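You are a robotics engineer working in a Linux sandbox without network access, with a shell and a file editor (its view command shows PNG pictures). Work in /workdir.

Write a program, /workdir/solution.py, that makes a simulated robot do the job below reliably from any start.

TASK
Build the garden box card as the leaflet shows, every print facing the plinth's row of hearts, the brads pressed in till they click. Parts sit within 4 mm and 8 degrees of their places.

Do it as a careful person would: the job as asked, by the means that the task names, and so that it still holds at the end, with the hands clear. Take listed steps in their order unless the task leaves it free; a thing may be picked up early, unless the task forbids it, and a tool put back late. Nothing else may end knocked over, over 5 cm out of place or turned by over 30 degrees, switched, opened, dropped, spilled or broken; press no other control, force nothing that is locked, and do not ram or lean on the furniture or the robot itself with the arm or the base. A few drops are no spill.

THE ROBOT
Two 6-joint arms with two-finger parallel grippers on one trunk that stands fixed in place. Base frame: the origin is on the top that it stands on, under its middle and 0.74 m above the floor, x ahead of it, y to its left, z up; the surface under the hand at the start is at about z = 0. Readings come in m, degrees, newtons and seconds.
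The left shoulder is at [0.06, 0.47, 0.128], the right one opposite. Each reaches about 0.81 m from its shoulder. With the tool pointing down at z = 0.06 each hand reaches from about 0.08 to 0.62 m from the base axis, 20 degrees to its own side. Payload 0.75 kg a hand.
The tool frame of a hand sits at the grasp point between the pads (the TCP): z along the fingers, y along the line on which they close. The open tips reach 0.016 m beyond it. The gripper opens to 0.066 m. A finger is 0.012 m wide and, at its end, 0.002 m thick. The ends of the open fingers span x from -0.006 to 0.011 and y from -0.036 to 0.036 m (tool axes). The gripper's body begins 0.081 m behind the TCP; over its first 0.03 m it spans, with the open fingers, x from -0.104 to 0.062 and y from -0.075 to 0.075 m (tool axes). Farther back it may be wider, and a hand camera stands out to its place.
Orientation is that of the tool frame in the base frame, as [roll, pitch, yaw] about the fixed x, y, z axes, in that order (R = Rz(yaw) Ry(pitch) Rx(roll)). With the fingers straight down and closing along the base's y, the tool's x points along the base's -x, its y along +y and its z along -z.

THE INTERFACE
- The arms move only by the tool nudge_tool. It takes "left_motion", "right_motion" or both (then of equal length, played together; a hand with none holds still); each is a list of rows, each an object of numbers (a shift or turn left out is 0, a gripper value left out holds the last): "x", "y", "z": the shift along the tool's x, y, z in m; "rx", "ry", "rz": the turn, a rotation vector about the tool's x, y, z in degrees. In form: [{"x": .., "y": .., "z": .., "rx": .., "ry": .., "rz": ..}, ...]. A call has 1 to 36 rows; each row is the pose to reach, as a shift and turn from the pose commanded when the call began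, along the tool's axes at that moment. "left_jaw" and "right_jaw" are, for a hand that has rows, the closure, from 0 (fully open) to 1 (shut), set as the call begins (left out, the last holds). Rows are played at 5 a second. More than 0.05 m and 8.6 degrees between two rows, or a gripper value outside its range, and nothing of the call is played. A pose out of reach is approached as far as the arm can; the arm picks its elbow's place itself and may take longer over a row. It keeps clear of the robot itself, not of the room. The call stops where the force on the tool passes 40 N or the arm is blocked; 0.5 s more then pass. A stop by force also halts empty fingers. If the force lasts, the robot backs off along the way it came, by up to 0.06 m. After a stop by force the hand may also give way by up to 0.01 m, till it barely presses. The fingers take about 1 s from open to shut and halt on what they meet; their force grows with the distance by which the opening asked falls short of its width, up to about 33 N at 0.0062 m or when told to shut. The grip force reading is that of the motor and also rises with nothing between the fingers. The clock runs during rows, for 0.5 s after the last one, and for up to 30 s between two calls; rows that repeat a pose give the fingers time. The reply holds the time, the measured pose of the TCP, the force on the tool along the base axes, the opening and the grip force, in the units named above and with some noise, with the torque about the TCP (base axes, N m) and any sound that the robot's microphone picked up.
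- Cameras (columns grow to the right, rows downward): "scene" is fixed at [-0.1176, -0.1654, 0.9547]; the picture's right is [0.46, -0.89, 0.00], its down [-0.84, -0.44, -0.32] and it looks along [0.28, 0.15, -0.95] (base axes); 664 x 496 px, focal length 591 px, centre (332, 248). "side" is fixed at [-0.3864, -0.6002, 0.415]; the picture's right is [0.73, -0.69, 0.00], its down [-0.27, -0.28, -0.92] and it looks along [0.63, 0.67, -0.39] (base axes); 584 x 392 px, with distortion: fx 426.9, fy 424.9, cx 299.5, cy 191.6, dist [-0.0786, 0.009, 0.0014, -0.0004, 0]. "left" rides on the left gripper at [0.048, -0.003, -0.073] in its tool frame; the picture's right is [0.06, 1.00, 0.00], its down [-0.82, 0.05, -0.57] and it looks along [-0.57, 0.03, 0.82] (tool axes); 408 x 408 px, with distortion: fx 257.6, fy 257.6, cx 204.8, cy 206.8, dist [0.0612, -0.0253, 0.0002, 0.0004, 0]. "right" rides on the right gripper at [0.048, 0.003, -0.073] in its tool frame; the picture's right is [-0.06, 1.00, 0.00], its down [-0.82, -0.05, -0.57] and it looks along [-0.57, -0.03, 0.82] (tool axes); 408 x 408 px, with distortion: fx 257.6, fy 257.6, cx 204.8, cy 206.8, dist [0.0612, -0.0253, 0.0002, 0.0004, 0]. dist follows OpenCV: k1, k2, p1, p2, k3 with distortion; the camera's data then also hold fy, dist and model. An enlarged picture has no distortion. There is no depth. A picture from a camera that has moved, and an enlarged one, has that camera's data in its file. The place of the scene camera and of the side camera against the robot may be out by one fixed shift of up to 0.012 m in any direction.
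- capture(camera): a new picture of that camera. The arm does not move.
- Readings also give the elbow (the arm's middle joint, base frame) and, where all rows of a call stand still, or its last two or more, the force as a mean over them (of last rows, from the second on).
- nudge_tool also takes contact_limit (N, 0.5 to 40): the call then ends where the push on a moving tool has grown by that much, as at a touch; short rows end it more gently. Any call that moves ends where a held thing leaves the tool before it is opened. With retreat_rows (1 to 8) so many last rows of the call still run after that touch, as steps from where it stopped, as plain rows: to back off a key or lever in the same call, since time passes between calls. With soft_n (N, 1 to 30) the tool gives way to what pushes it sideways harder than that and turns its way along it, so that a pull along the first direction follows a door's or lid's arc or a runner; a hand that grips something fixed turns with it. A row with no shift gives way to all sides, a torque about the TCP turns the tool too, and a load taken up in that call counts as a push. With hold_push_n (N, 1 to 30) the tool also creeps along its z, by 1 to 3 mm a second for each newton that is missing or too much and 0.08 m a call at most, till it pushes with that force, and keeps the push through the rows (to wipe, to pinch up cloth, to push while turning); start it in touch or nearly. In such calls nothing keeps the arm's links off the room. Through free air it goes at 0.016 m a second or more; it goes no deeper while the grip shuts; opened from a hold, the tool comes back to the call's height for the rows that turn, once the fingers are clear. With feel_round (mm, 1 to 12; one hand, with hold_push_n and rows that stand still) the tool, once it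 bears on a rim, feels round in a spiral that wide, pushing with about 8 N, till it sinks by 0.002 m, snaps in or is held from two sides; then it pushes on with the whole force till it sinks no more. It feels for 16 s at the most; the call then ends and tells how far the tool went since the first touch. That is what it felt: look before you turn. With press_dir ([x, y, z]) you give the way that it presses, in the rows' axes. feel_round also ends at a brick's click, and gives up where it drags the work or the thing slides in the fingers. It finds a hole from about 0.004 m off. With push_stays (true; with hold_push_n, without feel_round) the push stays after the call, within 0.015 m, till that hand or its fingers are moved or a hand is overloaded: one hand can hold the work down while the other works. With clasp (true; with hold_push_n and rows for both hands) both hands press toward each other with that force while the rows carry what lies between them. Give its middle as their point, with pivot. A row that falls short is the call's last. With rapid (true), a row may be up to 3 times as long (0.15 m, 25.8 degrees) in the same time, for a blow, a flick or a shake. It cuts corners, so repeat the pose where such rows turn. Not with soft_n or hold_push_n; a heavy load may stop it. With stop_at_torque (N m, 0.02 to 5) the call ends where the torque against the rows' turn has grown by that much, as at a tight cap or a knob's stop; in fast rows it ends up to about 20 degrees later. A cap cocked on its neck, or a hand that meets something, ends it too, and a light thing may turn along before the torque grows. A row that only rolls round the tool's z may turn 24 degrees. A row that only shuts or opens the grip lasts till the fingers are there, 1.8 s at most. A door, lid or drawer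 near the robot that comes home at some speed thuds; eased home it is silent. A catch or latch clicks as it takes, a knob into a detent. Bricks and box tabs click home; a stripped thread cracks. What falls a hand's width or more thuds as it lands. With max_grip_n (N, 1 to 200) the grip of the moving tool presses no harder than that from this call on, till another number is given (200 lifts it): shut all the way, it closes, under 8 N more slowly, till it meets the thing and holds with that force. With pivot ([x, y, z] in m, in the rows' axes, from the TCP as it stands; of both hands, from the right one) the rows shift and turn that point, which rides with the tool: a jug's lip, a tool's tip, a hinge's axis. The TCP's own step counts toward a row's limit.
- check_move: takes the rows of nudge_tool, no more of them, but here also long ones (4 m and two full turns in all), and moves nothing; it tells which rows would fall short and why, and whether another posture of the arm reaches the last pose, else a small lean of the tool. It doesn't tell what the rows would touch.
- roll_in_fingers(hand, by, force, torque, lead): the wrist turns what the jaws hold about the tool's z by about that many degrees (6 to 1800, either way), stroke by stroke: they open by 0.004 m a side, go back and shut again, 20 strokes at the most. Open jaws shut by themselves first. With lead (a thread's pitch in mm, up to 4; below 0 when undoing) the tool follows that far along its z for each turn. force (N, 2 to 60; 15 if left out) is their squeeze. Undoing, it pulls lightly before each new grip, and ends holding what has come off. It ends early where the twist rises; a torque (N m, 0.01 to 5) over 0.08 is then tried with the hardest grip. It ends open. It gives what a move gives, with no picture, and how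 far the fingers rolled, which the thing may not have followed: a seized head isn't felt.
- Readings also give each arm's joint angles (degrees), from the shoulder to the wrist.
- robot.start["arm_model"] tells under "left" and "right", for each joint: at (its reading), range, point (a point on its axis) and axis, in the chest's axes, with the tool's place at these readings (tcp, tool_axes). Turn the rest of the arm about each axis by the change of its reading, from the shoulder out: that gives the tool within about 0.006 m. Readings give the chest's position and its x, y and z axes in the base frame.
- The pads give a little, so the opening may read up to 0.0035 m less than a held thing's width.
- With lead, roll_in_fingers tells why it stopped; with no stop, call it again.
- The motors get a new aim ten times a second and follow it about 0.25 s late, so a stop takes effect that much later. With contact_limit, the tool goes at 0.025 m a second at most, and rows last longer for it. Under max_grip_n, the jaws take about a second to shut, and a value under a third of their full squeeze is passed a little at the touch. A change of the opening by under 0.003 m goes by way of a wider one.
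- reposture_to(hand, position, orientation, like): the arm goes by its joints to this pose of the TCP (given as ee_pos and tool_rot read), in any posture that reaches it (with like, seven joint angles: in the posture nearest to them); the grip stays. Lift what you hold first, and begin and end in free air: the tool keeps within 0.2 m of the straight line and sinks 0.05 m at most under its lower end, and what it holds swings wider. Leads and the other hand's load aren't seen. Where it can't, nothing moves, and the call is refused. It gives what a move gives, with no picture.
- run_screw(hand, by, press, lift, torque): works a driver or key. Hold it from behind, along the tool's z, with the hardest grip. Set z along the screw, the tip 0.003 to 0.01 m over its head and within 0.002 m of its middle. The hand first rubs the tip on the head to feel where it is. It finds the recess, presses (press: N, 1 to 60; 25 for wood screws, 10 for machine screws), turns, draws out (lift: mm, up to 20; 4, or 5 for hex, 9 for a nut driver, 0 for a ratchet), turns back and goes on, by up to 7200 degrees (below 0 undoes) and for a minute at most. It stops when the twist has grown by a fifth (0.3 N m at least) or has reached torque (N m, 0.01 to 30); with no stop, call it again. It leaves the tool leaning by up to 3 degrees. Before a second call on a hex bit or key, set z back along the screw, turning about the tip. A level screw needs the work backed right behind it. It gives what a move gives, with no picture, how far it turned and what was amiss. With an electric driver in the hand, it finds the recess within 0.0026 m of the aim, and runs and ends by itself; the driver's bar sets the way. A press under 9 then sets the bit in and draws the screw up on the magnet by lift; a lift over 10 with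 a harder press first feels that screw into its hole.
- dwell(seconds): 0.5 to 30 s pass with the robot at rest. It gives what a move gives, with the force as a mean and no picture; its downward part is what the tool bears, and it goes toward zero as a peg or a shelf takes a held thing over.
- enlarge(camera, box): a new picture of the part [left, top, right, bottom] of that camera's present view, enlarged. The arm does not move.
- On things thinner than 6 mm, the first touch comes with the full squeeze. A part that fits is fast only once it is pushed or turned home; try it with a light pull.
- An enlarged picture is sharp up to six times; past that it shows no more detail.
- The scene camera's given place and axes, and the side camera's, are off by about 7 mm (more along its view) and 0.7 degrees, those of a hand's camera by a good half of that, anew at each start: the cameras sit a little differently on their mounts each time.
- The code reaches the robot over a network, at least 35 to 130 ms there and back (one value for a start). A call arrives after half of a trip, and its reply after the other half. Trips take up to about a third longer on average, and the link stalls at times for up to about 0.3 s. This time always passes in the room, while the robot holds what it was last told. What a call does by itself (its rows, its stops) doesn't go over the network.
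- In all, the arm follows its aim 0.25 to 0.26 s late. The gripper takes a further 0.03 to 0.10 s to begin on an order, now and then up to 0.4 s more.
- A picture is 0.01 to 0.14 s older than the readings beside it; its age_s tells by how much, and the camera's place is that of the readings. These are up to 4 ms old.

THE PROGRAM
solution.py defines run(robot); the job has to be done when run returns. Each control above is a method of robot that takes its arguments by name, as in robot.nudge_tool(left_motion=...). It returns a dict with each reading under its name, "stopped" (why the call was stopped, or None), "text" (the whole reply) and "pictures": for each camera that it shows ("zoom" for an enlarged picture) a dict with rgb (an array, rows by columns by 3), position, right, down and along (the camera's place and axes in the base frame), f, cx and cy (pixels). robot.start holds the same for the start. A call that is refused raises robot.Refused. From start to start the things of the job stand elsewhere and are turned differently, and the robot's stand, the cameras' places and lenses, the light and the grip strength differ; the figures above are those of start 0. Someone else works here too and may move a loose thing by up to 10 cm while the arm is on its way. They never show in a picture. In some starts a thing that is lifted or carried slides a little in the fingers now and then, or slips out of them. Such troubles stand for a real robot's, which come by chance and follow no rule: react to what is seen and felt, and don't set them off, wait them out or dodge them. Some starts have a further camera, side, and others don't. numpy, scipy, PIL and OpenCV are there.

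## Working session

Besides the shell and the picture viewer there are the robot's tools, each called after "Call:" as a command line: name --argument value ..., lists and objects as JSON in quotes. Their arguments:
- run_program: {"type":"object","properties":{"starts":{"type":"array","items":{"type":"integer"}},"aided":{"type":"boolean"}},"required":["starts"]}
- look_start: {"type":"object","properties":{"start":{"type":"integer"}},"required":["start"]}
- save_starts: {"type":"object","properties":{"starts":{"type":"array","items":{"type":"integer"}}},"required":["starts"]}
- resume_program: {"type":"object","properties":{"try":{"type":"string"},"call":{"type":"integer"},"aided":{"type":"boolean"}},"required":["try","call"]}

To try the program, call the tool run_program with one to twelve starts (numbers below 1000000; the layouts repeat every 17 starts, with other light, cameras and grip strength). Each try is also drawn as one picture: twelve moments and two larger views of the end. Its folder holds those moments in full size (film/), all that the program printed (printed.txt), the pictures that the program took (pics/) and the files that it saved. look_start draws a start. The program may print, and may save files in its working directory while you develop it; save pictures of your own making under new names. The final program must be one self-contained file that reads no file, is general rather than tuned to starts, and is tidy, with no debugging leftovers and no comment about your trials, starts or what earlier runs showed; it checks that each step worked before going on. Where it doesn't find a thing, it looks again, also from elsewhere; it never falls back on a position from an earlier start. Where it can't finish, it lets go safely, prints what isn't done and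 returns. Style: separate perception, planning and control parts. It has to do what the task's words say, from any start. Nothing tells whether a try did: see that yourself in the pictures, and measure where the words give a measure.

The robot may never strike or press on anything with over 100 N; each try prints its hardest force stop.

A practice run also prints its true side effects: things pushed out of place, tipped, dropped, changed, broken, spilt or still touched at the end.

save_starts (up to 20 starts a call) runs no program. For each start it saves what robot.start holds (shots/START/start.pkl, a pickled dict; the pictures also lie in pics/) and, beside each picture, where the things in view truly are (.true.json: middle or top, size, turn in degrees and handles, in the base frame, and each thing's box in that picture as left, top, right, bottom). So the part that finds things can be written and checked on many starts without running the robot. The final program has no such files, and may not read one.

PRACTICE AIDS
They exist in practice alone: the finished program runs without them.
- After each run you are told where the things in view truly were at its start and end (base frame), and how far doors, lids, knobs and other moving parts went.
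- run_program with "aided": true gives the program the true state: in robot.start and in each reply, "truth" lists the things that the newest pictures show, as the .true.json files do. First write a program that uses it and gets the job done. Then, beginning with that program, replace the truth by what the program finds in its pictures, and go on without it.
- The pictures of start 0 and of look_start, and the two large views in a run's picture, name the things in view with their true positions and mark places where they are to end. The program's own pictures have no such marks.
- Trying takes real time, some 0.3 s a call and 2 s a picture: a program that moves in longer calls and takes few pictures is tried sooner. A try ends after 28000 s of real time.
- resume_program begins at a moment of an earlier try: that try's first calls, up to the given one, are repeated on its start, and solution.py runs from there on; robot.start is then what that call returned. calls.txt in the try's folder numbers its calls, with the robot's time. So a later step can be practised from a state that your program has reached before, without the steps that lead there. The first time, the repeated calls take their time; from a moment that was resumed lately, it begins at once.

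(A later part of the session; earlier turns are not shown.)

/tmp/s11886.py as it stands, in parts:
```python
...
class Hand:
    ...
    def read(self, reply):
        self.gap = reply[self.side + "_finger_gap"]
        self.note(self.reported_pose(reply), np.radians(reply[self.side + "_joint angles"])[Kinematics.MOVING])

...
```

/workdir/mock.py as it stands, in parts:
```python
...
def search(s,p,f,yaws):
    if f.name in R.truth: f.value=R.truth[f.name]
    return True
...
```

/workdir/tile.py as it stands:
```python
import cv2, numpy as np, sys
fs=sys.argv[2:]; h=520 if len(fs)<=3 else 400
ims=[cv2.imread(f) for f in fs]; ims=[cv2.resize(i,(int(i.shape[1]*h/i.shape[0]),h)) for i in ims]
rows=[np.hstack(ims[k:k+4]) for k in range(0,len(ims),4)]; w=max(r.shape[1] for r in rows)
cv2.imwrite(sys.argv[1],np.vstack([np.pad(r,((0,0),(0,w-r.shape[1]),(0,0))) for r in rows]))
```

```bash
cd /workdir/runs/034_start87 && python3 ../../tile.py /tmp/a.png o210.jpg o211.jpg o212.jpg o213.jpg && python3 ../../tile.py /tmp/b.png o214.jpg o215.jpg o216.jpg o233.jpg && python3 - <<'E'
import cv2,numpy as np
a,b=cv2.imread('/tmp/a.png'),cv2.imread('/tmp/b.png');print(a.shape,b.shape)
ims=[cv2.resize(cv2.imread(f'o{n}.jpg'),(640,640)) for n in (210,212,213,214,216,233)]
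cv2.imwrite('/tmp/a.png',np.vstack([np.hstack(ims[:3]),np.hstack(ims[3:])]))
E
cd /workdir; sed -n 594,640p runs/034_start90/log.txt | cut -c1-200; sed -n 570,600p runs/034_start92/log.txt | cut -c1-200
```

```text
(400, 1600, 3) (400, 1600, 3)
 632   settle right 2 [-3.5 -0.0 -0.0] -> [-1.0 0.0 1.9]
 633   gap right [25.0] [25.1] 0.0
 634   touch right err [-0.6 0.0 -1.0] F [-0.5, -3.6, -1.3] gap 0.0251
 636   see 271 left -> plinth OK mea26:0.96 hil43:0.72 sky76:0.93 lef84:0.11 rig132:0.68 red101:0.86 but106:0.94 pin16:0.75 ora53:0.94 sun77:0.82 tre14:0.79 clo96:0.89 roo144:0.72 bra90:0.40 bra82:0.5
 636   see 272 left -> left wall OK lef86:0.81 rel [0.0 -0.0 0.0 -0.1 0.0 -0.0] own [0.0 -0.0 0.0 -0.1 0.0 -0.0] 0.2s
 636   see 273 left -> right wall OK rig133:0.89 rel [0.0 -0.0 0.0 -0.6 -0.0 0.0] own [0.0 -0.0 0.0 -0.6 0.0 -0.0] 0.2s
 636   see 274 left -> roof OK roo145:0.90 bra90:0.92 bra80:0.86 rel [-0.5 0.0 -0.0 0.0 -0.0 -0.0] own [-0.5 0.0 -0.0 0.0 -0.0 -0.0] 0.3s
 636   offset roof [-0.5 -1.2 -0.1 0.2 -0.0 0.0]
 636   state plinth [181.8 58.9 17.7] -90.8 left [-2.   0.3  0.2  3.7  1.3  2.4] [-0.3 0.6 -0.5 -0.1 0.0 -0.0] right [ 0.7 -0.   0.1 -0.7 -1.4 -6. ] [0.2 -0.1 0.1 -0.0 0.0 -0.0]
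 636 == brad 3 sim 1031 real 2046
 638 STOPPED stopped in row 19 (right hand): the arm was blocked (arm near the robot's body); the commanded pose is now the measured one
 638 BACKOFF right False []
 640   touch right err [-0.1 0.6 3.2] F [0.0, 0.3, -2.1] gap 0.0659
 643   spots [196.7 -431.4 11.0] all 1
 645   sight right [196.7 -431.4 11.0] {0: (0, 0.976), 44: (190, 0.93), 90: (130, 0.868), 180: (0, 0.84)}
 647   sight right [196.7 -431.4 11.0] {0: (0, 0.957), 44: (200, 0.921), 90: (260, 0.867), 180: (0, 0.841)}
 647   see 275 right -> brad 3 OK bra88:0.98 rel [0.2 0.7 -1.1 0.6 -0.0 5.8] own [0.2 0.7 -0.7 0.6 -0.0 5.8] 0.4s
 647   bradplan right grip [ 0.57 -0.   -0.82] [ 0. -1.  0.] at [195.4 -428.8 7.3] axis [-0.   -0.01  1.  ] hole -45 spin 119 0.8s
 648 SHORT right hand out of reach, approached as far as the arm can: row 15 (row 15: the arm would meet the robot's body; short by 0.009 m and 0.0 degrees)
 648 BACKOFF right False []
 650   touch right err [0.4 1.4 0.9] F [0.2, -0.7, -2.2] gap 0.0309
 653   spots [196.8 -431.6 11.0] all 1
 655   sight right [196.8 -431.6 11.0] {0: (0, 0.975), 44: (80, 0.932), 90: (140, 0.874), 180: (0, 0.839)}
 657   sight right [196.8 -431.6 11.0] {0: (0, 0.956), 44: (200, 0.92), 90: (260, 0.864), 180: (0, 0.84)}
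 657   see 276 right -> brad 3 OK bra88:0.98 rel [0.1 0.7 -1.1 0.7 0.0 -2.6] own [0.2 0.7 -0.7 0.8 0.1 -2.6] 0.4s
 657   bradplan right grip [ 0.57 -0.   -0.82] [ 0. -1.  0.] at [195.5 -428.7 7.3] axis [-0.   -0.01  1.  ] hole -45 spin 119 1.2s
 659 SHORT right hand out of reach, approached as far as the arm can: row 3 (row 3: the arm would meet the robot's body; short by 0.004 m and 0.0 degrees)
 659 BACKOFF right False []
 661   touch right err [-1.0 1.2 -0.7] F [0.3, -0.7, -1.6] gap 0.0309
 664   spots [196.8 -431.6 11.0] all 1
 666   sight right [196.8 -431.6 11.0] {0: (0, 0.975), 44: (80, 0.931), 90: (140, 0.87), 180: (0, 0.839)}
 668   sight right [196.8 -431.6 11.0] {0: (0, 0.957), 44: (310, 0.922), 90: (260, 0.868), 180: (0, 0.842)}
 668   see 277 right -> brad 3 OK bra88:0.98 rel [0.1 0.6 -1.0 0.8 0.0 3.9] own [0.2 0.6 -0.6 0.8 0.0 3.9] 0.5s
 668   bradplan right grip [ 0.57 -0.   -0.82] [ 0. -1.  0.] at [195.7 -428.6 7.4] axis [-0.01 -0.01  1.  ] hole -45 spin 119 1.6s
 669 SHORT right hand out of reach, approached as far as the arm can: row 15 (row 15: the arm would meet the robot's body; short by 0.009 m and 0.0 degrees)
 669 BACKOFF right False []
 671   touch right err [-0.2 1.1 -1.0] F [1.1, -0.4, -2.3] gap 0.0309
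 674   spots [196.8 -431.6 11.0] all 1
 676   sight right [196.8 -431.6 11.0] {0: (0, 0.973), 44: (80, 0.928), 90: (140, 0.87), 180: (0, 0.834)}
 678   sight right [196.8 -431.6 11.0] {0: (0, 0.953), 44: (200, 0.917), 90: (250, 0.862), 180: (0, 0.835)}
 678   see 278 right -> brad 3 OK bra88:0.98 rel [0.1 0.5 -0.8 0.7 -0.1 -2.7] own [0.1 0.5 -0.5 0.7 -0.1 -2.7] 0.5s
 678   bradplan right grip [ 0.34 -0.   -0.94] [ 0. -1.  0.] at [195.6 -428.8 7.5] axis [ 0. -0.  1.] hole -45 spin 140 1.5s
 681   see 279 right -> brad 3 OK bra60:0.87 rel [0.2 1.5 -0.9 -0.2 0.7 -0.0] own [0.2 1.5 -0.5 -0.2 0.7 -0.0] 0.4s
 683   see 280 right -> brad 3 OK bra60:0.92 rel [-0.1 0.0 -0.1 -0.5 -0.2 -0.0] own [-0.0 0.0 -0.0 -0.5 -0.1 0.0] 1.1s
 684   settle right 1 [0.7 -0.3 -2.9] -> [-0.2 0.4 0.2]
 685   settle right 0 [0.1 0.3 -0.7] -> [0.1 0.3 -0.7]
 687   gap right [0.0] [16.0] 33.1
 570   offset roof [0.0 -1.0 0.1 0.5 -0.0 0.1]
 570   state plinth [193.2 60.0 18.0] -90.3 left [-0.7 -0.3  0.6  2.   0.1 -3.1] [-0.3 0.3 -0.5 0.0 -0.0 -0.0] right [-1.7 -0.4  0.9  3.2  0.9  1. ] [0.0 0.0 -0.1 -0.0 -0.0 0.0]
 570 == brad 3 sim 961 real 2008
 573   see 263 right -> right rack OK rig72:1.00 rel [0.8 0.3 0.1 0.0 -0.0 0.1] own [0.8 0.3 0.0 0.0 -0.0 0.1] 0.5s
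 574   sight right [208.4 -383.0 11.0] {0: (0, 0.964), 44: (110, 0.918), 90: (160, 0.857), 180: (0, 0.818)}
 576   see 264 right -> right rack OK rig121:1.00 rel [-1.4 -2.6 -0.4 -0.1 -0.1 -0.0] own [-1.5 -2.2 0.0 -0.0 -0.0 -0.0] 0.5s
 577   sight right [208.4 -383.0 11.0] {0: (0, 0.95), 44: (310, 0.91), 90: (270, 0.847), 180: (0, 0.835)}
 577   see 265 right -> brad 3 OK bra88:0.94 rel [0.2 0.5 -1.0 0.0 0.0 -0.0] own [0.2 0.5 -0.7 0.0 0.0 -0.0] 0.5s
 577   bradplan right grip [ 0.34 -0.   -0.94] [ 0. -1.  0.] at [206.6 -389.5 7.3] axis [0. 0. 1.] hole -45 spin 140 2.0s
 580   see 266 right -> brad 3 OK bra60:0.98 rel [0.1 1.3 -0.5 -0.2 -0.4 0.0] own [0.1 1.3 -0.2 -0.2 -0.4 -0.0] 0.4s
 582   see 267 right -> brad 3 OK bra60:1.00 rel [0.1 0.0 -0.1 -0.0 -0.1 0.0] own [0.0 0.0 -0.1 -0.0 -0.1 0.0] 0.5s
 582   settle right 0 [0.3 0.6 -1.8] -> [0.3 0.6 -1.8]
 585 STOPPED stopped in row 1 (right hand): the force on the tool passed its limit at 40 N (the readings are from after the stop); the commanded pose is now the measured one
 587   gap right [31.0] [31.0] 0.1
 588   touch right err [-1.4 0.1 -0.9] F [0.2, 0.3, -2.3] gap 0.031
 588 LOST brad 3
 590   see 268 right -> right rack OK rig69:1.00 rel [1.4 2.0 0.1 0.0 -0.0 0.1] own [1.3 1.8 0.0 0.0 -0.0 0.1] 1.7s
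 591   sight right [207.8 -390.0 11.0] {0: (0, 0.965), 44: (220, 0.922), 90: (160, 0.868), 180: (0, 0.815)}
 593   see 269 right -> right rack OK rig119:1.00 rel [-1.2 -2.0 -0.3 -0.0 -0.1 -0.0] own [-1.3 -1.7 0.0 -0.0 -0.0 -0.1] 0.9s
 594   sight right [207.8 -390.0 11.0] {0: (0, 0.948), 44: (310, 0.912), 90: (260, 0.857), 180: (0, 0.832)}
 594   see 270 right -> brad 3 OK bra87:0.95 rel [0.1 0.3 -0.6 0.2 -0.0 2.9] own [0.1 0.2 -0.4 0.2 -0.0 2.9] 0.6s
 594   bradplan right grip [-0.34 -0.   -0.94] [ 0. -1.  0.] at [206.7 -389.2 7.6] axis [ 0. -0.  1.] hole -45 spin -19 2.7s
 598   see 271 right -> brad 3 OK bra68:0.91 rel [-1.0 -0.5 -0.5 -0.0 0.7 -1.0] own [-0.9 -0.5 -0.3 -0.0 0.7 -1.0] 1.8s
 600   see 272 right -> brad 3 OK bra63:0.98 rel [-0.1 0.4 -0.5 -0.0 0.3 -1.0] own [-0.1 0.2 -0.2 -0.0 0.3 -1.0] 0.8s
 601   settle right 1 [0.5 0.1 -2.2] -> [-0.3 0.6 0.8]
 604   settle right 2 [-1.4 0.2 -1.8] -> [-1.3 0.5 -1.0]
 606   gap right [0.0] [16.2] 32.3
 607   touch right err [-1.7 -0.4 -1.6] F [0.8, -0.9, -2.5] gap 0.0162
 610   see 273 left -> plinth OK pli17:1.00 ban42:0.93 mea80:0.79 hil47:0.89 sky107:0.94 lef131:0.85 rig140:0.84 red112:0.84 but153:0.90 ora106:0.92 sun49:0.88 clo6:0.50 roo138:0.96 bra94:0.79 bra94:0
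 610   see 274 left -> left wall OK lef131:0.84 rel [0.0 0.0 -0.0 0.0 0.0 0.0] own [0.0 0.0 -0.0 0.0 0.0 0.0] 0.1s
 610   see 275 left -> right wall OK rig140:0.87 rel [0.1 -0.0 0.0 -0.6 0.0 0.0] own [0.0 -0.0 0.0 -0.6 0.0 0.0] 0.1s
```

View /tmp/a.png

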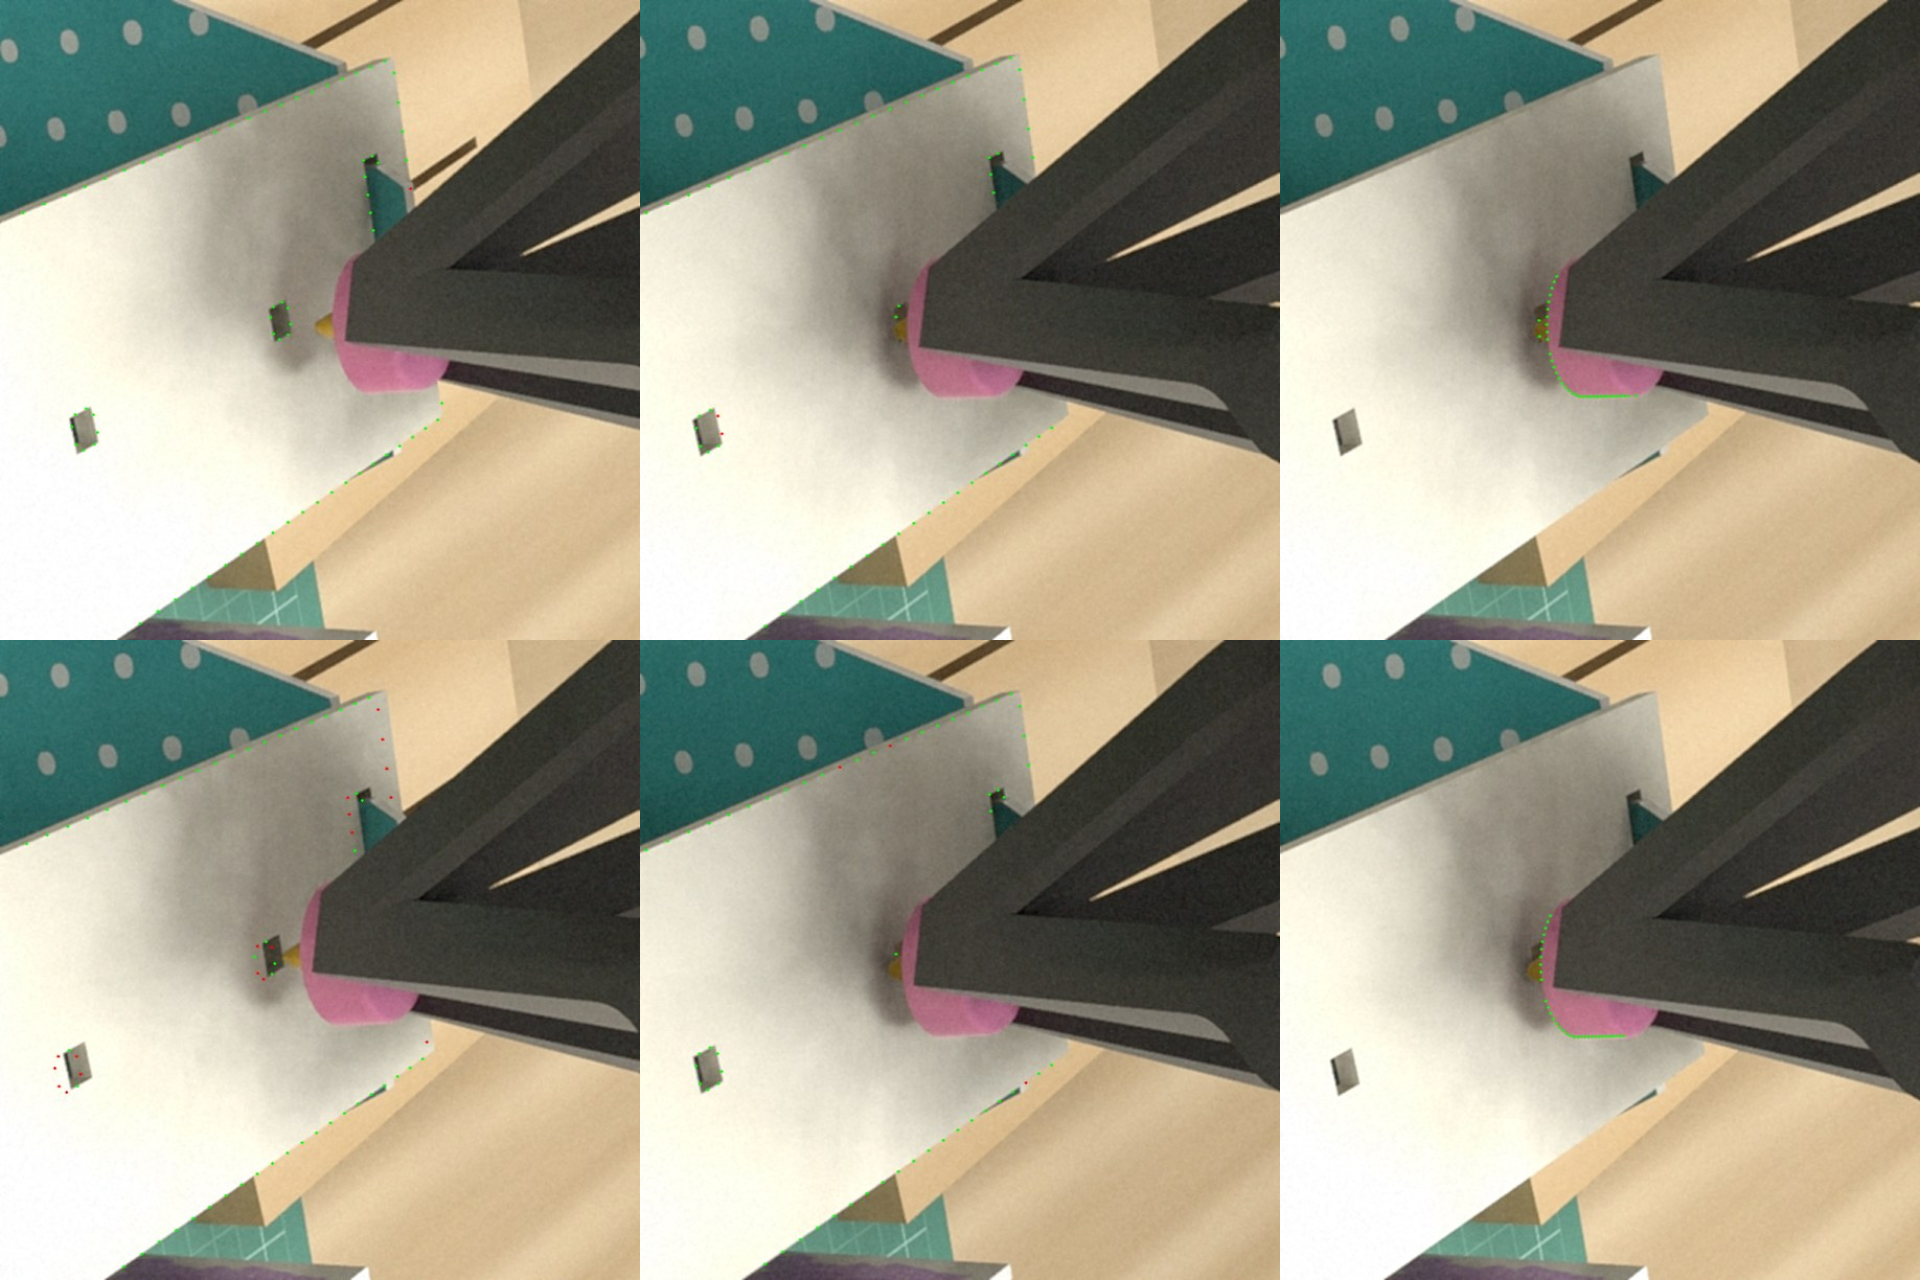

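```bash
cd /workdir && cat > brads.py <<'E'
import sys,glob,re
for fn in sorted(sum((glob.glob('runs/%s*/log.txt'%a) for a in sys.argv[1:]),[])):
    L=open(fn).read().split('\n');on=False;out=[]
    for i,l in enumerate(L):
        if '== brad' in l: on=True
        if on and 'bradplan' in l and 'hole' in l: hole=re.search(r'hole \S+',l).group()
        if on and 'settle' in l and i+2<len(L) and 'touch' in L[i+1] and 'gap 0.01' in L[i+1] and '-> roof' in L[i+2]:
            t=[]
            for m in L[i+1:i+22]:
                if 'settle' in m or '== ' in m: break
                if 'SOUND' in m: t.append('CLICK');break
                g=re.search(r'err \[(.*?)\] F \[(.*?)\]',m)
                if g: t.append('[%s|%s]'%(g.group(1),g.group(2).split()[-1]))
            print(fn[5:17].split('/')[0],l.split()[2][0],hole,' '.join(t))
E
python3 brads.py 027 034 | cut -c1-170
```

```text
027_start53 l hole -45 [-0.2 -0.2 0.0|2.3] [0.4 -0.2 0.5|2.3] CLICK
027_start53 r hole 0 [0.2 -0.3 -0.2|0.9] [0.8 0.7 1.6|1.4] CLICK
027_start54 r hole -45 [0.8 1.0 0.5|2.2] [-0.1 1.0 0.8|2.8] [-0.1 1.1 2.2|2.4] CLICK
027_start54 r hole 45 [-0.2 -0.1 0.2|1.9] CLICK
027_start54 r hole 0 [0.6 -0.1 0.5|2.1] CLICK
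027_start58 r hole 45 [-0.2 -0.4 0.0|-0.9] [0.1 0.9 1.6|2.1] [0.1 0.7 2.8|2.4] CLICK
027_start60 r hole 45 [0.2 0.2 -0.1|0.6] CLICK
027_start60 r hole -45 [0.4 -0.9 0.3|0.6] CLICK
027_start61 r hole 0 [-0.5 -0.0 0.3|0.6] CLICK
027_start64 r hole 45 [-0.2 0.1 0.8|2.2] CLICK
027_start64 r hole -45 [0.3 1.1 2.0|0.7] [0.0 1.4 2.6|1.7] [0.1 1.4 3.7|1.5] CLICK
027_start65 r hole 45 [0.4 -0.3 1.6|1.6] CLICK
027_start65 r hole -45 [0.7 -0.7 0.4|2.5] CLICK
027_start65 r hole 0 [0.2 -0.2 0.6|1.9] [-0.4 0.4 2.2|-0.8] CLICK
027_start67 r hole 45 [-0.4 -0.5 0.4|2.2] CLICK
027_start67 r hole -45 [-0.3 0.5 4.1|0.9] [0.1 0.8 -0.1|-2.5]
027_start67 r hole -45 [0.8 0.4 4.8|1.9] [0.9 0.3 0.5|-2.4]
027_start67 r hole -45 [0.0 -1.1 2.8|2.0] [-0.4 -0.5 2.5|0.3] [-0.3 -0.4 3.9|0.0] CLICK
027_start67 r hole 0 [-0.4 0.3 0.7|1.4] [0.0 0.2 2.1|0.0] CLICK
027_start69 r hole 45 [-0.1 -0.8 -0.2|1.4] [0.4 -0.4 1.7|-0.2] CLICK
027_start69 l hole -45 [-0.1 -0.2 0.2|1.4] CLICK
027_start72 r hole 0 [0.3 1.2 0.8|2.6] CLICK
034_start101 r hole 45 [0.0 0.5 1.2|-0.2] CLICK
034_start101 r hole -45 [0.2 1.5 4.6|1.9] [0.2 1.2 3.0|-0.1]
034_start101 r hole -45 [0.6 -0.6 1.9|2.2] CLICK
034_start101 r hole 0 [-0.1 0.8 0.8|1.4] CLICK
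034_start102 r hole 0 [0.0 1.1 0.4|1.5] CLICK
034_start102 l hole -45 [-0.3 0.8 1.0|1.8] CLICK
034_start102 r hole 45 [0.7 0.7 0.3|1.0] [-0.2 -0.3 2.1|-0.9] CLICK
034_start106 r hole 45 [-0.8 0.2 -0.7|2.8] CLICK
034_start106 r hole 0 [0.1 -0.3 1.5|1.0] CLICK
034_start106 l hole -45 [-0.0 0.3 0.4|1.9] CLICK
034_start78 r hole 0 [-0.1 0.8 2.7|1.0] [0.5 0.4 1.4|0.8] [0.5 0.5 3.0|1.4] CLICK
034_start78 r hole -45 [0.3 -0.2 0.5|1.4] CLICK
034_start78 l hole 45 [0.2 -0.7 0.4|0.9] CLICK
034_start87 l hole -45 [0.8 -3.4 4.4|10.1] [-1.0 -1.9 -0.4|-1.5]
034_start87 l hole -45 [0.6 -3.0 4.9|13.9] [0.1 -1.0 2.9|-3.4]
034_start87 l hole -45 [-0.0 -2.7 4.6|12.4] [0.6 -1.2 1.4|-2.5]
034_start87 l hole -45 [-0.6 -1.9 4.6|10.7] [-0.6 -1.9 2.2|-1.4]
034_start87 l hole -45 [-0.5 -1.6 4.5|12.8] [-0.7 0.7 -0.4|-1.4]
034_start87 l hole -45 [0.4 -2.1 4.8|11.4] [1.0 -1.1 0.1|-2.7] [-0.4 1.5 0.3|1.8]
034_start88 r hole -45 [0.9 0.3 1.6|2.4] CLICK
034_start88 r hole 45 [-0.2 0.1 2.3|1.0] CLICK
034_start90 r hole 45 [0.3 -0.2 1.3|1.9] CLICK
034_start90 r hole 0 [-0.4 0.4 2.1|1.3] [0.3 0.6 2.0|1.1] [0.1 0.5 3.5|0.7] CLICK
034_start92 r hole 45 [-0.3 0.9 1.2|1.4] CLICK
034_start92 r hole 0 [-0.5 -0.7 -0.7|0.1] CLICK
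034_start92 r hole -45 [0.0 1.3 -0.3|0.9] [-0.3 0.4 2.5|-1.7] [-0.3 0.2 1.1|0.6] [-0.2 0.4 2.6|0.6] CLICK
034_start93 r hole 0 [0.3 -0.0 2.1|1.8] [0.2 0.8 1.8|2.8] [0.2 0.8 2.9|2.1] CLICK
034_start93 r hole -45 [0.4 -0.3 -0.0|2.4] CLICK
034_start96 r hole 0 [-0.2 -0.6 1.3|1.3] [0.3 0.3 1.8|-0.5] CLICK
034_start96 r hole -45 [-0.0 -0.4 -0.1|1.9] CLICK
034_start98 r hole 45 [1.0 -0.5 0.2|1.7] CLICK
034_start98 r hole 0 [0.9 0.5 1.1|0.7] [0.9 0.9 1.9|1.0] [-0.3 1.1 3.1|1.9] CLICK
034_start98 r hole -45 [0.6 -0.2 0.0|0.9] [1.7 -1.1 0.1|-2.0] [1.7 -1.0 1.3|1.4] CLICK
```

```bash
cd /workdir && wc -l src/* && grep -n "def \|^class " src/h_job.py
```

```text
   114 src/a_geometry.py
   290 src/b_models.py
   314 src/c_perception.py
    83 src/d2_brads.py
    85 src/d3_fallen.py
   248 src/d_world.py
    60 src/e_kin.py
   135 src/f2_grips.py
   168 src/f3_brads.py
   130 src/f4_rescue.py
   249 src/f_plan.py
   217 src/g_control.py
   700 src/h_job.py
  2793 total
6:class Lost(Trouble):
9:    def __init__(self, thing):
14:def corners_of(*things):
18:class Lookout:
23:    def __init__(self, robot, world, arms):
26:    def park(self):
30:    def free_arms(self, place):
34:    def wide_pictures(self, points, margin):
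45:    def bench_pictures(self):
56:    def find(self, thing, span, sigma):
64:    def see(self, arm, thing, held=None, points=None):
80:    def glance(self, arm, thing, held):
88:    def see_from(self, arm, thing, azimuth, elevation, distance):
96:    def see_boards_near(self, arm, place):
101:    def examine(self, part, pose):
126:    def find_fallen(self, part):
138:    def inspect(self, brad, spot):
153:    def find_brad(self, brad):
168:    def see_fingertips(self, arm):
174:    def calibrate(self, arm):
185:    def survey(self):
193:class Watch:
196:    def __init__(self, lookout, arm, part, goals, *view):
202:    def move_on(self):
207:    def resume(self):
215:    def look(self):
219:    def measure(self, thing, points=None):
228:class Builder:
235:    def __init__(self, robot):
246:    def insist(self, step, *arguments):
260:    def look_for(self, thing):
273:    def back_off(self, arm, slipped):
279:    def close_on(self, arm, goal, width):
287:    def grasp(self, arm, part, grip, opening, width, way_back=UP):
292:        def before(distance):
295:        def look():
317:    def offset(self, part, home, point=(0, 0, 0)):
323:    def face_plinth(self):
350:    def drag_plinth(self, arm, poses):
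360:    def lever_out(self, arm):
364:            def rocked(first, second, opening):
378:    def make_room(self):
390:    def take_card(self, card):
397:    def pinch_card(self, arm, card, pinch):
401:    def pick_up(self, card):
417:    def hand_over(self, giver, card):
430:    def tab_offset(self, card):
434:    def card_goal(self, card, height, along=0.0, across=0.0):
439:    def try_slot(self, arm, card, watch, aside):
462:    def seat_card(self, arm, card):
484:    def is_home(self, part, home, distance=2.5 * MM, angle=5 * DEG):
488:    def build_card(self, card):
503:    def roof_heights(self):
507:    def watch_roof(self, arm, grip):
512:    def thread_roof(self, arm, watch):
522:            def goal():
533:    def rest_roof(self, arm, watch):
545:    def build_roof(self):
574:    def take_brad(self, brad, holes):
593:    def seat_brad(self, arm, brad):
596:        def goal(height):
629:    def build_brad(self, brad):
644:    def check_all(self):
657:    def let_go(self):
674:    def steps(self):
689:def run(robot):
```

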